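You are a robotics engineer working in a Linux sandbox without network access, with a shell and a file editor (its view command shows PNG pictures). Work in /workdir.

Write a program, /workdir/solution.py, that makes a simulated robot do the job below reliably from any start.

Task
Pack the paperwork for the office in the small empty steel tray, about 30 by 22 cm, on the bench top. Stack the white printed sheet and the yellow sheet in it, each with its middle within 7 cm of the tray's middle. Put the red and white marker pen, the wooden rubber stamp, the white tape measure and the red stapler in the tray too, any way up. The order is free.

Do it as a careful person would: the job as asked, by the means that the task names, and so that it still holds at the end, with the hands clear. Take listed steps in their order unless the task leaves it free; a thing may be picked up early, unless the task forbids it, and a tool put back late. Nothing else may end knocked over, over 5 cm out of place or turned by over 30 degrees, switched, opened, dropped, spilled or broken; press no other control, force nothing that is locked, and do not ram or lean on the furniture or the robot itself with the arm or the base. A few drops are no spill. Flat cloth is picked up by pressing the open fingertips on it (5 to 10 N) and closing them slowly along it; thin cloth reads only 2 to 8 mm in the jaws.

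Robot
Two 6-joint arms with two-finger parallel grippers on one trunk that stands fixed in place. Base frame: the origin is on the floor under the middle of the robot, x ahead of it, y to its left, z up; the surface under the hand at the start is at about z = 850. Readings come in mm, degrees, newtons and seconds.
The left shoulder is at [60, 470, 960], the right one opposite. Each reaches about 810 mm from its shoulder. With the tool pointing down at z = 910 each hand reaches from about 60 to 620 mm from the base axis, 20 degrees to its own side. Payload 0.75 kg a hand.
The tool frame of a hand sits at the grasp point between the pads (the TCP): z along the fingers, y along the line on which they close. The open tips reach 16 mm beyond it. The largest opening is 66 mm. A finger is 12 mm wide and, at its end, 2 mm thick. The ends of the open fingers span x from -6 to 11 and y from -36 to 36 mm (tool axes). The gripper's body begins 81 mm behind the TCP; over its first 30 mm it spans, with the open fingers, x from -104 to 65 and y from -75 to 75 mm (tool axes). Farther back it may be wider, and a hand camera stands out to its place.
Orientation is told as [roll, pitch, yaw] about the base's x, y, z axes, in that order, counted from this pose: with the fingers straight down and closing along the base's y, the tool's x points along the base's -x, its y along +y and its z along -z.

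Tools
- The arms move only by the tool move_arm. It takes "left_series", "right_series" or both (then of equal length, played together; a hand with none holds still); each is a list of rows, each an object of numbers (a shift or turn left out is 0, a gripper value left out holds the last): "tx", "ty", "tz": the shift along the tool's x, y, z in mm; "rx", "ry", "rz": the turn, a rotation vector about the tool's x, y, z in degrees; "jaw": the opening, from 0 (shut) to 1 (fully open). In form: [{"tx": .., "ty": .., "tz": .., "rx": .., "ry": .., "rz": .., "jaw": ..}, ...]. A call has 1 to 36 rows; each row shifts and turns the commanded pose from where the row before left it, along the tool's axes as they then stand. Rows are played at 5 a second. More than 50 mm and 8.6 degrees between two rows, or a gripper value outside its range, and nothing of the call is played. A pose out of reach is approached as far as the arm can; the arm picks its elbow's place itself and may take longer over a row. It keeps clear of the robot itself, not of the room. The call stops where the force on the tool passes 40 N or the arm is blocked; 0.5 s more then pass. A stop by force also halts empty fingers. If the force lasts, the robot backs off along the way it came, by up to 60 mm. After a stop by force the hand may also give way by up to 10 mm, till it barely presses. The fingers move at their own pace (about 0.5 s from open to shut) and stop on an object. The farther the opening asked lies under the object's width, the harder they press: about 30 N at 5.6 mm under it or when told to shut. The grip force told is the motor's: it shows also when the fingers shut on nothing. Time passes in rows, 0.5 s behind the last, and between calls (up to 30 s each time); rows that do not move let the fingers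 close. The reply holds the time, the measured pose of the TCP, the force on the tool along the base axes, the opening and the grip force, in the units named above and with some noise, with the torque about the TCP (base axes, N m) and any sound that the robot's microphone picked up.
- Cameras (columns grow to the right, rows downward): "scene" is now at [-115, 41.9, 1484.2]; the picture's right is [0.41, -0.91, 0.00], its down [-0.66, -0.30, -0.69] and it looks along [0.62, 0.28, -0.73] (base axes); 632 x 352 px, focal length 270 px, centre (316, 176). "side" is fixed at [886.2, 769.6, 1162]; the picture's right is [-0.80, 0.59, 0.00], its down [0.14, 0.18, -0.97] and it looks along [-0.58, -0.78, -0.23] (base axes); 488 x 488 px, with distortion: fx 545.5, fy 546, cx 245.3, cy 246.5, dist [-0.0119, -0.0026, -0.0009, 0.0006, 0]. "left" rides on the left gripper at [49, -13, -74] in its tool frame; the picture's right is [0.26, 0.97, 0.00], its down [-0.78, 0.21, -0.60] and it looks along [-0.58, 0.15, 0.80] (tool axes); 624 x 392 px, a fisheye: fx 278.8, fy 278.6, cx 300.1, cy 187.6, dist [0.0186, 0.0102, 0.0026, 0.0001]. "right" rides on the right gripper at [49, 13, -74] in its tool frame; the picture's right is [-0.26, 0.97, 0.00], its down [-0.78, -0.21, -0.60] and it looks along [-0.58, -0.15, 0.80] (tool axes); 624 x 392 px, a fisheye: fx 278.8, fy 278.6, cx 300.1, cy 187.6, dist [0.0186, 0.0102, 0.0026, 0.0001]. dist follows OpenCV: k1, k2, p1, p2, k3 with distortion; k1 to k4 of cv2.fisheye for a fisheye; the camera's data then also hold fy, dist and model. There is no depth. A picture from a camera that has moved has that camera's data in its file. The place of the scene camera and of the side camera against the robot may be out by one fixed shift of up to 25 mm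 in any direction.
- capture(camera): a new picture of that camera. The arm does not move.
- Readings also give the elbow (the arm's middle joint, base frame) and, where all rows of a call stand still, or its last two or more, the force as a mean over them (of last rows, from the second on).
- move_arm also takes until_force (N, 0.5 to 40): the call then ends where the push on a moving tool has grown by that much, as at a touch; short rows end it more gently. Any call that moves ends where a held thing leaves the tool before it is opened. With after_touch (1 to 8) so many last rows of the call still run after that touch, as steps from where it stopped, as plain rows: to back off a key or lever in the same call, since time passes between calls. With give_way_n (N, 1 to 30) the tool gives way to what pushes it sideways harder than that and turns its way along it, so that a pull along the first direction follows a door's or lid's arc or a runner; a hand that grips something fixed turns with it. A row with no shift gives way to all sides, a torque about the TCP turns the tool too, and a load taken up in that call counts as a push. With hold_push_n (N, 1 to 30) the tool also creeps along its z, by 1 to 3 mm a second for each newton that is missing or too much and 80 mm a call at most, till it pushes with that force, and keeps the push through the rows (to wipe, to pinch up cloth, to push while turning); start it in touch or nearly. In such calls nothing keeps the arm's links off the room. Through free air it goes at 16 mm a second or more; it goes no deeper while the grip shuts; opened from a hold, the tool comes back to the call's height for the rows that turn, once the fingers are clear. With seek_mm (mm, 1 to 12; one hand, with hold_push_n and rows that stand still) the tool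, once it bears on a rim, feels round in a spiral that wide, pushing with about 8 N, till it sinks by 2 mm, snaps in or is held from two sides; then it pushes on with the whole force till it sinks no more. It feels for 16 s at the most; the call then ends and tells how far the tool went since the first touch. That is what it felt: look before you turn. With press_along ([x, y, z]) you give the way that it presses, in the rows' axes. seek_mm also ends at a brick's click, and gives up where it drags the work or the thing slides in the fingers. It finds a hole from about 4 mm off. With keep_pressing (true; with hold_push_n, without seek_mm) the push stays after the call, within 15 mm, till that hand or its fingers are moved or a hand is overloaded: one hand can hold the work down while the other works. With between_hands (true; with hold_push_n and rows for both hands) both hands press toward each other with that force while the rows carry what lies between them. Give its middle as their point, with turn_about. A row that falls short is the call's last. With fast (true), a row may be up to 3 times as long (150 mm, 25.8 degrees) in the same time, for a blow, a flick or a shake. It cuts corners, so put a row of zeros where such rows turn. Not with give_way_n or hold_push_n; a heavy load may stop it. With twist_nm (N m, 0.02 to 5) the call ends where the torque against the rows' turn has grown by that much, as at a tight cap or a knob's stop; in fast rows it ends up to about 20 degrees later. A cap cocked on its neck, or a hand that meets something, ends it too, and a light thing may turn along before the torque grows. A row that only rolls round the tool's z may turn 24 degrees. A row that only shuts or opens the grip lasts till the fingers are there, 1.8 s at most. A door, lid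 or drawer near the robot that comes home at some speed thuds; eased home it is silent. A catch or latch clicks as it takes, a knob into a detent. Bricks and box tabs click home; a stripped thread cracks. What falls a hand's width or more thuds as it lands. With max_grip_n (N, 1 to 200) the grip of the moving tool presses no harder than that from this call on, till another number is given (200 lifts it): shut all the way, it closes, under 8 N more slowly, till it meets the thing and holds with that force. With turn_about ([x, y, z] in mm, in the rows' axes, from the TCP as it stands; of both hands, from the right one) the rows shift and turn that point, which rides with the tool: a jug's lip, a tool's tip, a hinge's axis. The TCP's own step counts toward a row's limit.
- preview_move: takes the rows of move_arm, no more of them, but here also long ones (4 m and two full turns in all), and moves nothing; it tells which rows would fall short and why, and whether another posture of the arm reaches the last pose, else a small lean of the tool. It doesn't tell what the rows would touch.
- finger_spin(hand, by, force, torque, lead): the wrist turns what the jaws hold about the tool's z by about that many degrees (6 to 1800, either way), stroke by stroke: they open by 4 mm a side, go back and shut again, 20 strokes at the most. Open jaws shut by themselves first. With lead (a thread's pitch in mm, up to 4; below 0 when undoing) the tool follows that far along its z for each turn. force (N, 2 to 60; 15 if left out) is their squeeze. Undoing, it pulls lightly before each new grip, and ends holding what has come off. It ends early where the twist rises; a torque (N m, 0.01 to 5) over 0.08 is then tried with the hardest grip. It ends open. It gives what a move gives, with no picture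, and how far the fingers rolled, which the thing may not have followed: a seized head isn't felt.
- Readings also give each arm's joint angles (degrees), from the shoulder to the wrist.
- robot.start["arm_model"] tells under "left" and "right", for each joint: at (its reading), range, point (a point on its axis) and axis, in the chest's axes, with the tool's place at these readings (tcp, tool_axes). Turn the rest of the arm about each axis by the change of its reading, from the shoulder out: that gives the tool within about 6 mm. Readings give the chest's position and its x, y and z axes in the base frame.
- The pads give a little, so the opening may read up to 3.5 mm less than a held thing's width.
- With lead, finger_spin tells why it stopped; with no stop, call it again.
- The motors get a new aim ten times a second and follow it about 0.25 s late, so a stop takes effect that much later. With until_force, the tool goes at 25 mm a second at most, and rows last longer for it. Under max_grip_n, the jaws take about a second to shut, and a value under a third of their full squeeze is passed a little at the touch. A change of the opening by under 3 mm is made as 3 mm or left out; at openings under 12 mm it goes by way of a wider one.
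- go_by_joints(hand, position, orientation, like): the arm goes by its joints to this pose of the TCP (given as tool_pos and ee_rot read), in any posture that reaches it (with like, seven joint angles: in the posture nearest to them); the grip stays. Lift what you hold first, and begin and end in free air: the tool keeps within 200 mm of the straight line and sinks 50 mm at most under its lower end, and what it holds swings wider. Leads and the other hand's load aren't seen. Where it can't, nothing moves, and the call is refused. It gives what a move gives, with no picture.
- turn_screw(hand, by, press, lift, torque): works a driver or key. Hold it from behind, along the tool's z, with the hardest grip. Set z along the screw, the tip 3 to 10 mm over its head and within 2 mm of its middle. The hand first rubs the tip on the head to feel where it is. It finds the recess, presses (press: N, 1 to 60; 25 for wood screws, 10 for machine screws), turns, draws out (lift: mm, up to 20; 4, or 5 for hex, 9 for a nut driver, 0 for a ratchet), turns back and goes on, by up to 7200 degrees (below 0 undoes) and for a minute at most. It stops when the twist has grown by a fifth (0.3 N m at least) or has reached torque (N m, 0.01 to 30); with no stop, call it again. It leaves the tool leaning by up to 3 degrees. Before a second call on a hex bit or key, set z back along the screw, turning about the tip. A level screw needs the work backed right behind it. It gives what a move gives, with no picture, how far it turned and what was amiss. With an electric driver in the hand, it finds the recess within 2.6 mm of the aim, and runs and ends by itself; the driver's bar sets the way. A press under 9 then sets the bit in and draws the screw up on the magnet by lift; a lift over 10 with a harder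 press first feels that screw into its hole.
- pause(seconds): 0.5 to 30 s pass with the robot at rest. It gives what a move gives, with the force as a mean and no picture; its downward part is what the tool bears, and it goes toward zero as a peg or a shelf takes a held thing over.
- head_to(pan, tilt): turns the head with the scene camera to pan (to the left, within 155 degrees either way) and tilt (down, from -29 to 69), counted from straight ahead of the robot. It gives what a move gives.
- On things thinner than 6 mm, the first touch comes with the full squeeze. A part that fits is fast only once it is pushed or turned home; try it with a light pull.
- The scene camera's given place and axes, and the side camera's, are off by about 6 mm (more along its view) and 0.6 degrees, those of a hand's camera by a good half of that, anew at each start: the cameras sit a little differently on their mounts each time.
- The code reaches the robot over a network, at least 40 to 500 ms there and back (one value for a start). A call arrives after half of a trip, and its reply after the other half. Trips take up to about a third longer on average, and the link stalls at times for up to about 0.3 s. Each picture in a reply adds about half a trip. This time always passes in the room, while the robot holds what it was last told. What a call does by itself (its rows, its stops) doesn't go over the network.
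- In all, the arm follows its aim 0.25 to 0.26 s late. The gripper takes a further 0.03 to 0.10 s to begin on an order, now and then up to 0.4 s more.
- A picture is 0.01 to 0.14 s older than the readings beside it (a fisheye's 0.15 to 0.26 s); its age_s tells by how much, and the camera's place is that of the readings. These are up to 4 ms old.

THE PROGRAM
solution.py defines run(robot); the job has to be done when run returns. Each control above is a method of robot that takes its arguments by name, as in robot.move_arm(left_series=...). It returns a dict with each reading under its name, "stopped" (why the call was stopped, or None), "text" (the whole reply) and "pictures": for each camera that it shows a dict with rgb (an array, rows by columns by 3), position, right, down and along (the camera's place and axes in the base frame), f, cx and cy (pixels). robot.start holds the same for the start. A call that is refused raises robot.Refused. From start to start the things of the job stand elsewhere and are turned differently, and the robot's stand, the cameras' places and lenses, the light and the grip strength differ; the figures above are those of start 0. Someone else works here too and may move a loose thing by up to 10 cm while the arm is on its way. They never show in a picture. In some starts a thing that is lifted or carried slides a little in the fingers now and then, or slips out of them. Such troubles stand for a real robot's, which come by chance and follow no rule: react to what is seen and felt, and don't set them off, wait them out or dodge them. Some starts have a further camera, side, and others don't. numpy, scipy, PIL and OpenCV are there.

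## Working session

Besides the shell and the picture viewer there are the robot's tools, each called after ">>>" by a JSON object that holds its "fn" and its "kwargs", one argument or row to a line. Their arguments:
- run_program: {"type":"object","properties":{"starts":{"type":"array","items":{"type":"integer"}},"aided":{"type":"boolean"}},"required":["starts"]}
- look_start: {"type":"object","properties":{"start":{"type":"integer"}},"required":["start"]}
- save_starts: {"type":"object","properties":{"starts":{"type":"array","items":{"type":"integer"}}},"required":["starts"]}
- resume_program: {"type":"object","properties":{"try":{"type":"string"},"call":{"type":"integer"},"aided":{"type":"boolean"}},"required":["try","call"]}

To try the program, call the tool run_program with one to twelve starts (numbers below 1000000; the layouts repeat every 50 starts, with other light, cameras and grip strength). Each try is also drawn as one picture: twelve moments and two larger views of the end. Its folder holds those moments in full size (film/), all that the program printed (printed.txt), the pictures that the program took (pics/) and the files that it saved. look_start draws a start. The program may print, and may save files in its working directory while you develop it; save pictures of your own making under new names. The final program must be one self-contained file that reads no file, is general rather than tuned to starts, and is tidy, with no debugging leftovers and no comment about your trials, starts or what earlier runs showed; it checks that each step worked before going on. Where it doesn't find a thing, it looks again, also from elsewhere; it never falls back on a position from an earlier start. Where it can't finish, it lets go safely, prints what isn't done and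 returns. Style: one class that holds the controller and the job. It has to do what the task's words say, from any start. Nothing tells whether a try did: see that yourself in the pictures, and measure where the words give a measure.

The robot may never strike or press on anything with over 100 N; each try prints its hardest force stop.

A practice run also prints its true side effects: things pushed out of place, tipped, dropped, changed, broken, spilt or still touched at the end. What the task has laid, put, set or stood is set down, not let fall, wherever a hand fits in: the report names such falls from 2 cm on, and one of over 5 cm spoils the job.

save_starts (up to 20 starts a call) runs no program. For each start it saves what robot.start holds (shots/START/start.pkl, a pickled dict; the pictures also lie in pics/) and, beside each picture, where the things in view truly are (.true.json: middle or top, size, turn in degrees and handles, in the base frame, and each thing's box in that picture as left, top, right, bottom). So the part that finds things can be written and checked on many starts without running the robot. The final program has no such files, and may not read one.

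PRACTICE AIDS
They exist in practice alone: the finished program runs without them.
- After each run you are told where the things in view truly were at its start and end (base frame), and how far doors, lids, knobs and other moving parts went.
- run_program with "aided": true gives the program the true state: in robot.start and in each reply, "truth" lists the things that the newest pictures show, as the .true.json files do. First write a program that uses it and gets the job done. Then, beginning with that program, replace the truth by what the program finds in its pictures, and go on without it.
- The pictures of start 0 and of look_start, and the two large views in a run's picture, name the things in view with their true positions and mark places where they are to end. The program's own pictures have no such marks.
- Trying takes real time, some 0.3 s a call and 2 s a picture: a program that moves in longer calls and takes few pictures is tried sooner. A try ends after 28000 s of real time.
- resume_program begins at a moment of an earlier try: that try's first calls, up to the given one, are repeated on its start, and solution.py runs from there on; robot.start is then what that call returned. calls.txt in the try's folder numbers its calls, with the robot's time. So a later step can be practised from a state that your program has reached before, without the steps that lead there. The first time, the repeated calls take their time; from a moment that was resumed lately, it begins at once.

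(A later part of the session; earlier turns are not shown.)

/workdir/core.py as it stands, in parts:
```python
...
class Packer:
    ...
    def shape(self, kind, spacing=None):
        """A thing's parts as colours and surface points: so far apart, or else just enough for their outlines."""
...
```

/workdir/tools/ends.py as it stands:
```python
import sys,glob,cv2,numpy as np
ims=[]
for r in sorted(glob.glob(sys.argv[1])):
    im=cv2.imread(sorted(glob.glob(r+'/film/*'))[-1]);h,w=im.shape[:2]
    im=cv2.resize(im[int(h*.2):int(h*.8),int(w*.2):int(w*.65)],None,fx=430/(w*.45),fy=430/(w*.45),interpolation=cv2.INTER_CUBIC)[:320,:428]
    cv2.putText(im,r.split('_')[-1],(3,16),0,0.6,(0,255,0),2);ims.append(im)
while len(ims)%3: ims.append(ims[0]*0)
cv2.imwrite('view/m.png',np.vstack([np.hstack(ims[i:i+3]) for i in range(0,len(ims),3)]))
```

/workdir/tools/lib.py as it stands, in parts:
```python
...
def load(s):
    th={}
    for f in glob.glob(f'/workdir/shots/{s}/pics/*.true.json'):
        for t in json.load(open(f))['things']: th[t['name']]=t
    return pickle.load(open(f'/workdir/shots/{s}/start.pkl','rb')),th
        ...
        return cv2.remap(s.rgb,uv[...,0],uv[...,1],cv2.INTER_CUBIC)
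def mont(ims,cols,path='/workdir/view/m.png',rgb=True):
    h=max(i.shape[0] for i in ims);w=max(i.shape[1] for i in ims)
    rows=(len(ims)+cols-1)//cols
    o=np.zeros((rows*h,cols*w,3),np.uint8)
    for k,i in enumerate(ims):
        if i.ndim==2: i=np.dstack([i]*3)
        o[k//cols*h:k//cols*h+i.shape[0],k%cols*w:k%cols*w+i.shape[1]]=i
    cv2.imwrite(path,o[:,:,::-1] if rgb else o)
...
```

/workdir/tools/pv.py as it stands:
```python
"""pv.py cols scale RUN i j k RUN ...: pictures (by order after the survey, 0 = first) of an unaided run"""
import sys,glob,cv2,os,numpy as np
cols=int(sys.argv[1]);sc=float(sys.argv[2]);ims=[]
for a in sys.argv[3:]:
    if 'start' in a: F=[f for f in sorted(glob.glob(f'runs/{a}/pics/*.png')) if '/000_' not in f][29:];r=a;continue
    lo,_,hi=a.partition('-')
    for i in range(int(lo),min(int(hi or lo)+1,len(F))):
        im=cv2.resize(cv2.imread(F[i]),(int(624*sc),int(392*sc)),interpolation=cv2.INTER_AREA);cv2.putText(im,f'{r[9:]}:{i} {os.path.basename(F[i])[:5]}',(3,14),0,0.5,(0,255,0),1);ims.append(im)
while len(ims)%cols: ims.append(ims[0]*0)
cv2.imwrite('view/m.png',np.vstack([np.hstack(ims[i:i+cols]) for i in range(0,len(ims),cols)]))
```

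>>> {"fn": "run_program", "kwargs": {
  "starts": [97,159,168,170,172,176]
}}

```text
start 97: the program ran to its end; ended at 428 s after 193 calls; force stops 2, the hardest at 40 N; side effects: none; picture: runs/059_start97/film.png
truly, at the start (base frame, mm): cube test sheet middle [360.0, -90.0, 850.0], its own corners [[443.0, 8.0, 850.0], [295.0, 21.0, 850.0], [277.0, -188.0, 850.0], [425.0, -201.0, 850.0]], 100% lying open; sample tray middle [390.0, 150.0, 872.0], turned 0.0 degrees; delivery note middle [360.0, 390.0, 850.0], its own corners [[421.0, 503.0, 850.0], [274.0, 485.0, 850.0], [299.0, 277.0, 850.0], [446.0, 295.0, 850.0]], 100% lying open; marker pen middle [520.0, -300.0, 859.0], turned -153.0 degrees; rubber stamp middle [288.0, -397.0, 889.0], turned -62.0 degrees; stapler middle [612.0, -46.0, 866.0], turned -32.0 degrees; tape measure middle [554.0, 385.0, 883.0], turned 150.0 degrees; stapler arm middle [613.0, -47.0, 891.0], turned to -0.0 degrees (shut 0.0, open 9.0); rebound hammer plunger middle [650.0, 267.0, 875.0], slid to -0.0 (shut 0.0, open 60.0); mould oil pot middle [680.0, 130.0, 872.0], turned -90.0 degrees
truly, at the end (base frame, mm): cube test sheet middle [384.0, 137.0, 857.0], its own corners [[458.0, 45.0, 858.0], [492.0, 189.0, 854.0], [301.0, 225.0, 859.0], [283.0, 78.0, 854.0]], 91% lying open; sample tray middle [390.0, 150.0, 872.0], turned 0.0 degrees; delivery note middle [391.0, 153.0, 873.0], its own corners [[481.0, 85.0, 855.0], [478.0, 233.0, 855.0], [312.0, 204.0, 943.0], [299.0, 77.0, 869.0]], 80% lying open; marker pen middle [287.0, 126.0, 863.0], turned -90.0 degrees; rubber stamp middle [347.0, 56.0, 894.0], turned -7.0 degrees; stapler middle [432.0, 105.0, 876.0], turned -11.0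 degrees; tape measure middle [459.0, 180.0, 888.0], turned 116.0 degrees; probe thermometer middle [290.0, -670.0, 860.0], turned -90.0 degrees; mould of fresh concrete middle [590.0, -550.0, 906.0], turned -90.0 degrees; cover meter middle [400.0, -731.0, 893.0], turned -90.0 degrees; mould of fresh concrete middle [590.0, -720.0, 906.0], turned -90.0 degrees; duster middle [365.0, 815.0, 863.0], its own corners [[427.0, 887.0, 852.0], [437.0, 812.0, 856.0], [282.0, 773.0, 851.0], [316.0, 868.0, 851.0]], 36% lying open; rebound hammer middle [650.0, 420.0, 877.0], turned -90.0 degrees; bench scale tare button middle [694.0, -410.0, 914.0], slid to -0.0 (shut 0.0, open 2.0); concrete cube middle [350.0, -900.0, 900.0], turned -90.0 degrees; rebound hammer plunger middle [650.0, 267.0, 875.0], slid to -0.0 (shut 0.0, open 60.0)
truly, parts that move: stapler arm turns from 0 (shut) to 9 (open) degrees: -0 at the start, -0 to -0 on the way, -0 at the end; rebound hammer plunger slides from 0 (shut) to 60 (open) mm: -0 at the start, -0 to -0 on the way, -0 at the end; bench scale tare button slides from 0 (shut) to 2 (open) mm: -0 at the start, -0 to -0 on the way, -0 at the end; ultrasonic pulse tester sliding probe slides from 0 (shut) to 46 (open) mm: 0 at the start, 0 to 0 on the way, 0 at the end; ultrasonic pulse tester power switch turns from 0 (shut) to 60 (open) degrees: 0 at the start, 0 to 0 on the way, 0 at the end; ultrasonic pulse tester pulse button slides from 0 (shut) to 4 (open) mm: -0 at the start, -0 to -0 on the way, -0 at the end; cube height gauge jaw slides from 0 (shut) to 80 (open) mm: 0.3 at the start, 0.3 to 0.3 on the way, 0.3 at the end; tag printer print button slides from 0 (shut) to 4 (open) mm: -0 at the start, -0 to -0 on the way, -0 at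 the end
Everything is in the tray.

start 159: the program ran to its end; ended at 431 s after 205 calls; force stops 2, the hardest at 40 N; side effects: none; picture: runs/059_start159/film.png
truly, at the start (base frame, mm): cube test sheet middle [360.0, -90.0, 850.0], its own corners [[443.0, 8.0, 850.0], [295.0, 21.0, 850.0], [277.0, -188.0, 850.0], [425.0, -201.0, 850.0]], 100% lying open; sample tray middle [390.0, 150.0, 872.0], turned 0.0 degrees; delivery note middle [360.0, 390.0, 850.0], its own corners [[421.0, 503.0, 850.0], [274.0, 485.0, 850.0], [299.0, 277.0, 850.0], [446.0, 295.0, 850.0]], 100% lying open; marker pen middle [568.0, -239.0, 859.0], turned -52.0 degrees; rubber stamp middle [287.0, -353.0, 889.0], turned 35.0 degrees; stapler middle [623.0, -49.0, 866.0], turned -30.0 degrees; tape measure middle [597.0, 231.0, 883.0], turned -36.0 degrees; stapler arm middle [624.0, -50.0, 891.0], turned to -0.0 degrees (shut 0.0, open 9.0); rebound hammer plunger middle [650.0, 267.0, 875.0], slid to -0.0 (shut 0.0, open 60.0); mould oil pot middle [680.0, 130.0, 872.0], turned -90.0 degrees
truly, at the end (base frame, mm): cube test sheet middle [386.0, 144.0, 856.0], its own corners [[495.0, 78.0, 854.0], [479.0, 226.0, 854.0], [285.0, 216.0, 854.0], [285.0, 68.0, 854.0]], 97% lying open; sample tray middle [389.0, 150.0, 872.0], turned 0.0 degrees; delivery note middle [385.0, 152.0, 858.0], its own corners [[492.0, 86.0, 854.0], [477.0, 232.0, 855.0], [287.0, 226.0, 854.0], [284.0, 78.0, 855.0]], 97% lying open; marker pen middle [298.0, 129.0, 863.0], turned 66.0 degrees; rubber stamp middle [289.0, 194.0, 893.0], turned 57.0 degrees; stapler middle [443.0, 103.0, 873.0], turned 1.0 degrees; tape measure middle [464.0, 192.0, 888.0],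 turned -44.0 degrees; probe thermometer middle [290.0, -670.0, 860.0], turned -90.0 degrees; mould of fresh concrete middle [590.0, -550.0, 906.0], turned -90.0 degrees; cover meter middle [400.0, -731.0, 893.0], turned -90.0 degrees; mould of fresh concrete middle [590.0, -720.0, 906.0], turned -90.0 degrees; duster middle [365.0, 815.0, 863.0], its own corners [[427.0, 887.0, 852.0], [437.0, 812.0, 856.0], [282.0, 773.0, 851.0], [316.0, 868.0, 851.0]], 36% lying open; rebound hammer middle [650.0, 420.0, 877.0], turned -90.0 degrees; bench scale tare button middle [694.0, -410.0, 914.0], slid to -0.0 (shut 0.0, open 2.0); concrete cube middle [350.0, -900.0, 900.0], turned -90.0 degrees
truly, parts that move: stapler arm turns from 0 (shut) to 9 (open) degrees: -0 at the start, -0 to -0 on the way, -0 at the end; rebound hammer plunger slides from 0 (shut) to 60 (open) mm: -0 at the start, -0 to -0 on the way, -0 at the end; bench scale tare button slides from 0 (shut) to 2 (open) mm: -0 at the start, -0 to -0 on the way, -0 at the end; ultrasonic pulse tester sliding probe slides from 0 (shut) to 46 (open) mm: 0 at the start, 0 to 0 on the way, 0 at the end; ultrasonic pulse tester power switch turns from 0 (shut) to 60 (open) degrees: 0 at the start, 0 to 0 on the way, 0 at the end; ultrasonic pulse tester pulse button slides from 0 (shut) to 4 (open) mm: -0 at the start, -0 to -0 on the way, -0 at the end; cube height gauge jaw slides from 0 (shut) to 80 (open) mm: 0.3 at the start, 0.3 to 0.3 on the way, 0.3 at the end; tag printer lid turns from 0 (shut) to 85 (open) degrees: -0 at the start, -0 to -0 on the way, -0 at the end
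Everything is in the tray.

start 168: the program ran to its end; ended at 420 s after 186 calls; force stops 0; side effects: none; picture: runs/059_start168/film.png
truly, at the start (base frame, mm): cube test sheet middle [360.0, -90.0, 850.0], its own corners [[443.0, 8.0, 850.0], [295.0, 21.0, 850.0], [277.0, -188.0, 850.0], [425.0, -201.0, 850.0]], 100% lying open; sample tray middle [390.0, 150.0, 872.0], turned 0.0 degrees; delivery note middle [360.0, 390.0, 850.0], its own corners [[421.0, 503.0, 850.0], [274.0, 485.0, 850.0], [299.0, 277.0, 850.0], [446.0, 295.0, 850.0]], 100% lying open; marker pen middle [560.0, -272.0, 859.0], turned 114.0 degrees; rubber stamp middle [367.0, -275.0, 889.0], turned -176.0 degrees; stapler middle [594.0, -118.0, 866.0], turned 23.0 degrees; tape measure middle [589.0, 212.0, 883.0], turned 106.0 degrees; stapler arm middle [595.0, -118.0, 891.0], turned to -0.0 degrees (shut 0.0, open 9.0); rebound hammer plunger middle [650.0, 267.0, 875.0], slid to -0.0 (shut 0.0, open 60.0); mould oil pot middle [680.0, 130.0, 872.0], turned -90.0 degrees
truly, at the end (base frame, mm): cube test sheet middle [375.0, 150.0, 857.0], its own corners [[296.0, 242.0, 854.0], [267.0, 97.0, 854.0], [452.0, 59.0, 854.0], [481.0, 204.0, 854.0]], 92% lying open; sample tray middle [390.0, 150.0, 872.0], turned 0.0 degrees; delivery note middle [384.0, 149.0, 860.0], its own corners [[476.0, 73.0, 854.0], [477.0, 221.0, 854.0], [293.0, 226.0, 855.0], [290.0, 78.0, 854.0]], 91% lying open; marker pen middle [292.0, 134.0, 863.0], turned 104.0 degrees; rubber stamp middle [488.0, 77.0, 893.0], turned -166.0 degrees; stapler middle [347.0, 135.0, 871.0], turned 91.0 degrees; tape measure middle [461.0, 189.0, 888.0], turned 105.0 degrees; probe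 thermometer middle [290.0, -670.0, 860.0], turned -90.0 degrees; cover meter middle [400.0, -731.0, 893.0], turned -90.0 degrees; mould of fresh concrete middle [590.0, -550.0, 906.0], turned -90.0 degrees; mould of fresh concrete middle [590.0, -720.0, 906.0], turned -90.0 degrees; rebound hammer middle [650.0, 420.0, 877.0], turned -90.0 degrees; duster middle [365.0, 815.0, 863.0], its own corners [[427.0, 887.0, 852.0], [437.0, 812.0, 856.0], [282.0, 773.0, 851.0], [316.0, 868.0, 851.0]], 36% lying open; bench scale tare button middle [694.0, -410.0, 914.0], slid to -0.0 (shut 0.0, open 2.0); stapler arm middle [346.0, 136.0, 896.0], turned to -0.0 degrees (shut 0.0, open 9.0); concrete cube middle [350.0, -900.0, 900.0], turned -90.0 degrees
truly, parts that move: stapler arm turns from 0 (shut) to 9 (open) degrees: -0 at the start, -0 to -0 on the way, -0 at the end; rebound hammer plunger slides from 0 (shut) to 60 (open) mm: -0 at the start, -0 to -0 on the way, -0 at the end; bench scale tare button slides from 0 (shut) to 2 (open) mm: -0 at the start, -0 to -0 on the way, -0 at the end; ultrasonic pulse tester sliding probe slides from 0 (shut) to 46 (open) mm: 0 at the start, 0 to 0 on the way, 0 at the end; ultrasonic pulse tester power switch turns from 0 (shut) to 60 (open) degrees: 0 at the start, 0 to 0 on the way, 0 at the end; ultrasonic pulse tester pulse button slides from 0 (shut) to 4 (open) mm: -0 at the start, -0 to -0 on the way, -0 at the end; cube height gauge jaw slides from 0 (shut) to 80 (open) mm: 0.3 at the start, 0.3 to 0.3 on the way, 0.3 at the end; tag printer lid turns from 0 (shut) to 85 (open) degrees: -0 at the start, -0 to -0 on the way, -0 at the end
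Everything is in the tray.

start 170: the program ran to its end; ended at 494 s after 202 calls; force stops 0; side effects: none; picture: runs/059_start170/film.png
truly, at the start (base frame, mm): cube test sheet middle [360.0, -90.0, 850.0], its own corners [[443.0, 8.0, 850.0], [295.0, 21.0, 850.0], [277.0, -188.0, 850.0], [425.0, -201.0, 850.0]], 100% lying open; sample tray middle [390.0, 150.0, 872.0], turned 0.0 degrees; delivery note middle [360.0, 390.0, 850.0], its own corners [[421.0, 503.0, 850.0], [274.0, 485.0, 850.0], [299.0, 277.0, 850.0], [446.0, 295.0, 850.0]], 100% lying open; marker pen middle [437.0, -290.0, 859.0], turned 16.0 degrees; rubber stamp middle [330.0, -278.0, 889.0], turned -102.0 degrees; stapler middle [522.0, -74.0, 866.0], turned -111.0 degrees; tape measure middle [580.0, 322.0, 883.0], turned 96.0 degrees; stapler arm middle [521.0, -75.0, 891.0], turned to -0.0 degrees (shut 0.0, open 9.0); rebound hammer plunger middle [650.0, 267.0, 875.0], slid to -0.0 (shut 0.0, open 60.0); mould oil pot middle [680.0, 130.0, 872.0], turned -90.0 degrees; rebound hammer middle [650.0, 420.0, 877.0], turned -90.0 degrees
truly, at the end (base frame, mm): cube test sheet middle [376.0, 148.0, 855.0], its own corners [[486.0, 83.0, 854.0], [470.0, 230.0, 854.0], [271.0, 216.0, 854.0], [277.0, 68.0, 854.0]], 100% lying open; sample tray middle [390.0, 150.0, 872.0], turned 0.0 degrees; delivery note middle [376.0, 153.0, 856.0], its own corners [[484.0, 85.0, 854.0], [473.0, 233.0, 855.0], [273.0, 224.0, 855.0], [275.0, 76.0, 855.0]], 99% lying open; marker pen middle [292.0, 109.0, 865.0], turned 51.0 degrees; rubber stamp middle [291.0, 177.0, 894.0], turned -53.0 degrees; stapler middle [392.0, 141.0, 873.0], turned -106.0 degrees;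 tape measure middle [463.0, 179.0, 888.0], turned 75.0 degrees; probe thermometer middle [290.0, -670.0, 860.0], turned -90.0 degrees; mould of fresh concrete middle [590.0, -550.0, 906.0], turned -90.0 degrees; cover meter middle [400.0, -731.0, 893.0], turned -90.0 degrees; mould of fresh concrete middle [590.0, -720.0, 906.0], turned -90.0 degrees; duster middle [365.0, 815.0, 863.0], its own corners [[427.0, 887.0, 852.0], [437.0, 812.0, 856.0], [282.0, 773.0, 851.0], [316.0, 868.0, 851.0]], 36% lying open; rebound hammer middle [650.0, 420.0, 877.0], turned -90.0 degrees; bench scale tare button middle [694.0, -410.0, 914.0], slid to -0.0 (shut 0.0, open 2.0); stapler arm middle [395.0, 139.0, 898.0], turned to -0.0 degrees (shut 0.0, open 9.0); concrete cube middle [350.0, -900.0, 900.0], turned -90.0 degrees
truly, parts that move: stapler arm turns from 0 (shut) to 9 (open) degrees: -0 at the start, -0 to -0 on the way, -0 at the end; rebound hammer plunger slides from 0 (shut) to 60 (open) mm: -0 at the start, -0 to -0 on the way, -0 at the end; bench scale tare button slides from 0 (shut) to 2 (open) mm: -0 at the start, -0 to -0 on the way, -0 at the end; ultrasonic pulse tester sliding probe slides from 0 (shut) to 46 (open) mm: 0 at the start, 0 to 0 on the way, 0 at the end; ultrasonic pulse tester power switch turns from 0 (shut) to 60 (open) degrees: 0 at the start, 0 to 0 on the way, 0 at the end; ultrasonic pulse tester pulse button slides from 0 (shut) to 4 (open) mm: -0 at the start, -0 to -0 on the way, -0 at the end; cube height gauge jaw slides from 0 (shut) to 80 (open) mm: 0.3 at the start, 0.3 to 0.3 on the way, 0.3 at the end; tag printer lid turns from 0 (shut) to 85 (open) degrees: -0 at the start, -0 to -0 on the way, -0 at the end
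Everything is in the tray.

start 172: the program ran to its end; ended at 455 s after 209 calls; force stops 1, the hardest at 40 N; side effects: none; picture: runs/059_start172/film.png
truly, at the start (base frame, mm): cube test sheet middle [360.0, -90.0, 850.0], its own corners [[443.0, 8.0, 850.0], [295.0, 21.0, 850.0], [277.0, -188.0, 850.0], [425.0, -201.0, 850.0]], 100% lying open; sample tray middle [426.0, 140.0, 872.0], turned -177.0 degrees; delivery note middle [360.0, 390.0, 850.0], its own corners [[421.0, 503.0, 850.0], [274.0, 485.0, 850.0], [299.0, 277.0, 850.0], [446.0, 295.0, 850.0]], 100% lying open; marker pen middle [527.0, -319.0, 859.0], turned 160.0 degrees; rubber stamp middle [255.0, -293.0, 889.0], turned 75.0 degrees; stapler middle [526.0, -188.0, 866.0], turned 125.0 degrees; tape measure middle [707.0, 266.0, 883.0], turned 90.0 degrees; stapler arm middle [525.0, -187.0, 891.0], turned to -0.0 degrees (shut 0.0, open 9.0)
truly, at the end (base frame, mm): cube test sheet middle [398.0, 151.0, 857.0], its own corners [[505.0, 91.0, 854.0], [486.0, 238.0, 854.0], [292.0, 212.0, 860.0], [309.0, 65.0, 854.0]], 96% lying open; sample tray middle [426.0, 140.0, 872.0], turned -177.0 degrees; delivery note middle [406.0, 138.0, 859.0], its own corners [[510.0, 79.0, 854.0], [488.0, 226.0, 854.0], [300.0, 193.0, 857.0], [328.0, 47.0, 854.0]], 92% lying open; marker pen middle [317.0, 119.0, 863.0], turned -101.0 degrees; rubber stamp middle [529.0, 92.0, 893.0], turned 48.0 degrees; stapler middle [403.0, 115.0, 878.0], turned -131.0 degrees; tape measure middle [504.0, 166.0, 888.0], turned 87.0 degrees; probe thermometer middle [290.0, -670.0, 860.0], turned -90.0 degrees; mould of fresh concrete middle [590.0, -550.0, 906.0], turned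 -90.0 degrees; cover meter middle [400.0, -731.0, 893.0], turned -90.0 degrees; rebound hammer middle [650.0, 420.0, 877.0], turned -90.0 degrees; duster middle [365.0, 815.0, 863.0], its own corners [[426.0, 887.0, 852.0], [437.0, 812.0, 856.0], [282.0, 773.0, 851.0], [316.0, 868.0, 851.0]], 36% lying open; mould of fresh concrete middle [590.0, -720.0, 906.0], turned -90.0 degrees; bench scale tare button middle [694.0, -410.0, 914.0], slid to -0.0 (shut 0.0, open 2.0); rebound hammer plunger middle [650.0, 268.0, 875.0], slid to -0.0 (shut 0.0, open 60.0); concrete cube middle [350.0, -900.0, 900.0], turned -90.0 degrees
truly, parts that move: stapler arm turns from 0 (shut) to 9 (open) degrees: -0 at the start, -0 to -0 on the way, -0 at the end; rebound hammer plunger slides from 0 (shut) to 60 (open) mm: -0 at the start, -0 to -0 on the way, -0 at the end; bench scale tare button slides from 0 (shut) to 2 (open) mm: -0 at the start, -0 to -0 on the way, -0 at the end; ultrasonic pulse tester sliding probe slides from 0 (shut) to 46 (open) mm: 0 at the start, 0 to 0 on the way, 0 at the end; ultrasonic pulse tester power switch turns from 0 (shut) to 60 (open) degrees: 0 at the start, 0 to 0 on the way, 0 at the end; ultrasonic pulse tester pulse button slides from 0 (shut) to 4 (open) mm: -0 at the start, -0 to -0 on the way, -0 at the end; cube height gauge jaw slides from 0 (shut) to 80 (open) mm: 0.3 at the start, 0.3 to 0.3 on the way, 0.3 at the end; tag printer lid turns from 0 (shut) to 85 (open) degrees: -0 at the start, -0 to -0 on the way, -0 at the end
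Everything is in the tray.

start 176: the program ran to its end; ended at 371 s after 184 calls; force stops 0; side effects: none; picture: runs/059_start176/film.png
truly, at the start (base frame, mm): cube test sheet middle [360.0, -90.0, 850.0], its own corners [[443.0, 8.0, 850.0], [295.0, 21.0, 850.0], [277.0, -188.0, 850.0], [425.0, -201.0, 850.0]], 100% lying open; sample tray middle [390.0, 150.0, 872.0], turned 0.0 degrees; delivery note middle [360.0, 390.0, 850.0], its own corners [[421.0, 503.0, 850.0], [274.0, 485.0, 850.0], [299.0, 277.0, 850.0], [446.0, 295.0, 850.0]], 100% lying open; marker pen middle [550.0, -316.0, 859.0], turned -141.0 degrees; rubber stamp middle [385.0, -279.0, 889.0], turned 31.0 degrees; stapler middle [636.0, -49.0, 866.0], turned -137.0 degrees; tape measure middle [522.0, 332.0, 883.0], turned 90.0 degrees; rebound hammer plunger middle [650.0, 267.0, 875.0], slid to -0.0 (shut 0.0, open 60.0); mould oil pot middle [680.0, 130.0, 872.0], turned -90.0 degrees; stapler arm middle [635.0, -50.0, 891.0], turned to -0.0 degrees (shut 0.0, open 9.0)
truly, at the end (base frame, mm): cube test sheet middle [390.0, 154.0, 855.0], its own corners [[315.0, 257.0, 854.0], [269.0, 116.0, 854.0], [464.0, 50.0, 854.0], [513.0, 190.0, 855.0]], 100% lying open; sample tray middle [390.0, 150.0, 872.0], turned 0.0 degrees; delivery note middle [388.0, 151.0, 857.0], its own corners [[484.0, 78.0, 854.0], [484.0, 226.0, 854.0], [289.0, 221.0, 854.0], [296.0, 74.0, 866.0]], 95% lying open; marker pen middle [274.0, 148.0, 863.0], turned -85.0 degrees; rubber stamp middle [483.0, 97.0, 893.0], turned 70.0 degrees; stapler middle [388.0, 173.0, 874.0], turned -106.0 degrees; tape measure middle [459.0, 192.0, 888.0], turned 75.0 degrees; probe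 thermometer middle [290.0, -670.0, 860.0], turned -90.0 degrees; mould of fresh concrete middle [590.0, -550.0, 906.0], turned -90.0 degrees; cover meter middle [400.0, -731.0, 893.0], turned -90.0 degrees; mould of fresh concrete middle [590.0, -720.0, 906.0], turned -90.0 degrees; rebound hammer middle [650.0, 420.0, 877.0], turned -90.0 degrees; duster middle [365.0, 815.0, 863.0], its own corners [[427.0, 887.0, 852.0], [437.0, 812.0, 856.0], [282.0, 773.0, 851.0], [316.0, 868.0, 851.0]], 36% lying open; stapler arm middle [386.0, 173.0, 899.0], turned to -0.0 degrees (shut 0.0, open 9.0); bench scale tare button middle [694.0, -410.0, 914.0], slid to -0.0 (shut 0.0, open 2.0); concrete cube middle [350.0, -900.0, 900.0], turned -90.0 degrees
truly, parts that move: rebound hammer plunger slides from 0 (shut) to 60 (open) mm: -0 at the start, -0 to -0 on the way, -0 at the end; stapler arm turns from 0 (shut) to 9 (open) degrees: -0 at the start, -0 to -0 on the way, -0 at the end; bench scale tare button slides from 0 (shut) to 2 (open) mm: -0 at the start, -0 to -0 on the way, -0 at the end; ultrasonic pulse tester sliding probe slides from 0 (shut) to 46 (open) mm: 0 at the start, 0 to 0 on the way, 0 at the end; ultrasonic pulse tester power switch turns from 0 (shut) to 60 (open) degrees: 0 at the start, 0 to 0 on the way, 0 at the end; ultrasonic pulse tester pulse button slides from 0 (shut) to 4 (open) mm: -0 at the start, -0 to -0 on the way, -0 at the end; cube height gauge jaw slides from 0 (shut) to 80 (open) mm: 0.3 at the start, 0.3 to 0.3 on the way, 0.3 at the end; tag printer lid turns from 0 (shut) to 85 (open) degrees: -0 at the start, -0 to -0 on the way, -0 at the end
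Everything is in the tray.
```

```bash
cd /workdir && python3 tools/ends.py 'runs/059_*' && cp view/m.png view/e59.png; python3 tools/pv.py 6 0.42 059_start97 0-37 && cp view/m.png view/m97.png
```

```text
(no output)
```

View /workdir/view/e59.png

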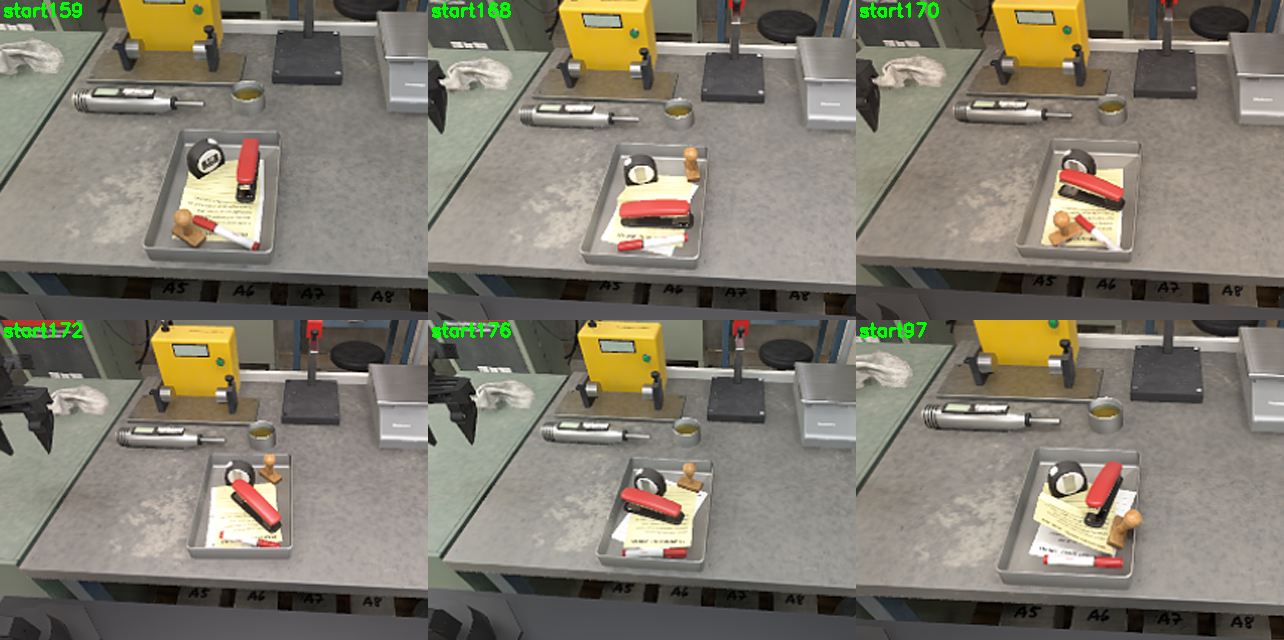

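View /workdir/view/m97.png

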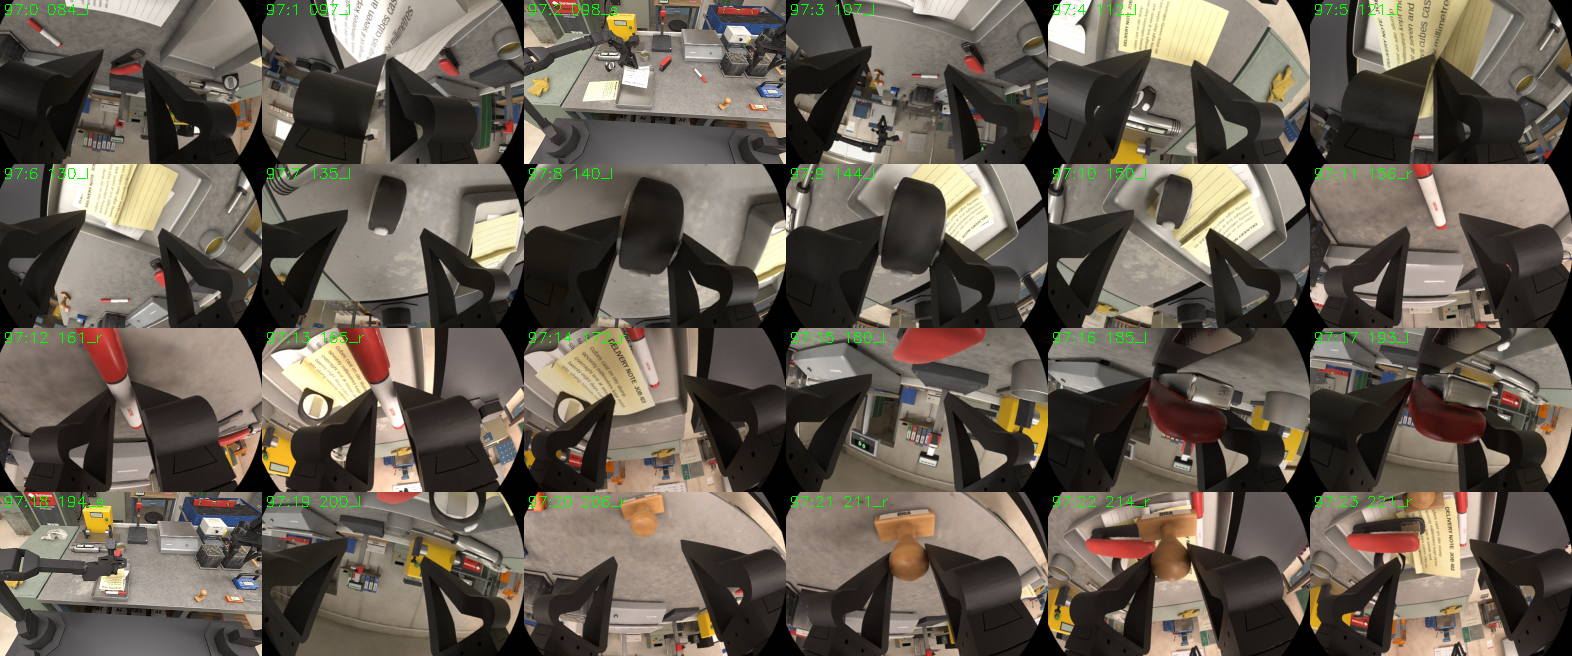

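```bash
cd /workdir && cat > /tmp/up.py <<'E'
import glob,pickle,numpy as np,os
rows=[]
for r in sorted(glob.glob('runs/04[0-9]_*')+glob.glob('runs/05[0-3]_*')+glob.glob('runs/03[5-9]_*')):
    F=sorted(glob.glob(r+'/views*.pkl'))
    if not F or not os.path.exists(r+'/log.txt') or 'PLAN stamp' not in open(r+'/log.txt').read(): continue
    V=pickle.load(open(F[-1],'rb')) or pickle.load(open(F[-2],'rb'))
    T=V[-1].get('truth')
    if not T or 'delivery note' not in T: continue
    rows.append((r[5:],round(T['cube test sheet']['top_z']-853),round(T['delivery note']['top_z']-853),round(T['delivery note']['centre'][2]-853)))
print(len(rows));print([x for x in rows if max(x[1:3])>42])
E
python3 /tmp/up.py; python3 - <<'E'
import cv2,glob,numpy as np
ims=[]
for f in sorted(glob.glob('/workdir/runs/059_start97/film/*'))[6:]:
    im=cv2.imread(f);h,w=im.shape[:2]
    im=cv2.resize(im[int(h*.3):int(h*.8),int(w*.25):int(w*.6)],(420,340),interpolation=cv2.INTER_CUBIC);cv2.putText(im,f.split('/')[-1],(3,16),0,0.6,(0,255,0),2);ims.append(im)
cv2.imwrite('/workdir/view/m.png',np.vstack([np.hstack(ims[i:i+3]) for i in range(0,6,3)]))
E
```

```text
60
[('035_start80', 49, 33, 9), ('035_start82', 14, 74, 15), ('037_start130', 27, 50, 10), ('037_start76', 28, 69, 15), ('037_start77', 28, 51, 10), ('038_start116', 14, 45, 8), ('038_start130', 17, 46, 7), ('040_start104', 28, 44, 9), ('041_start106', 56, 26, 6), ('045_start119', 12, 47, 8)]
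```

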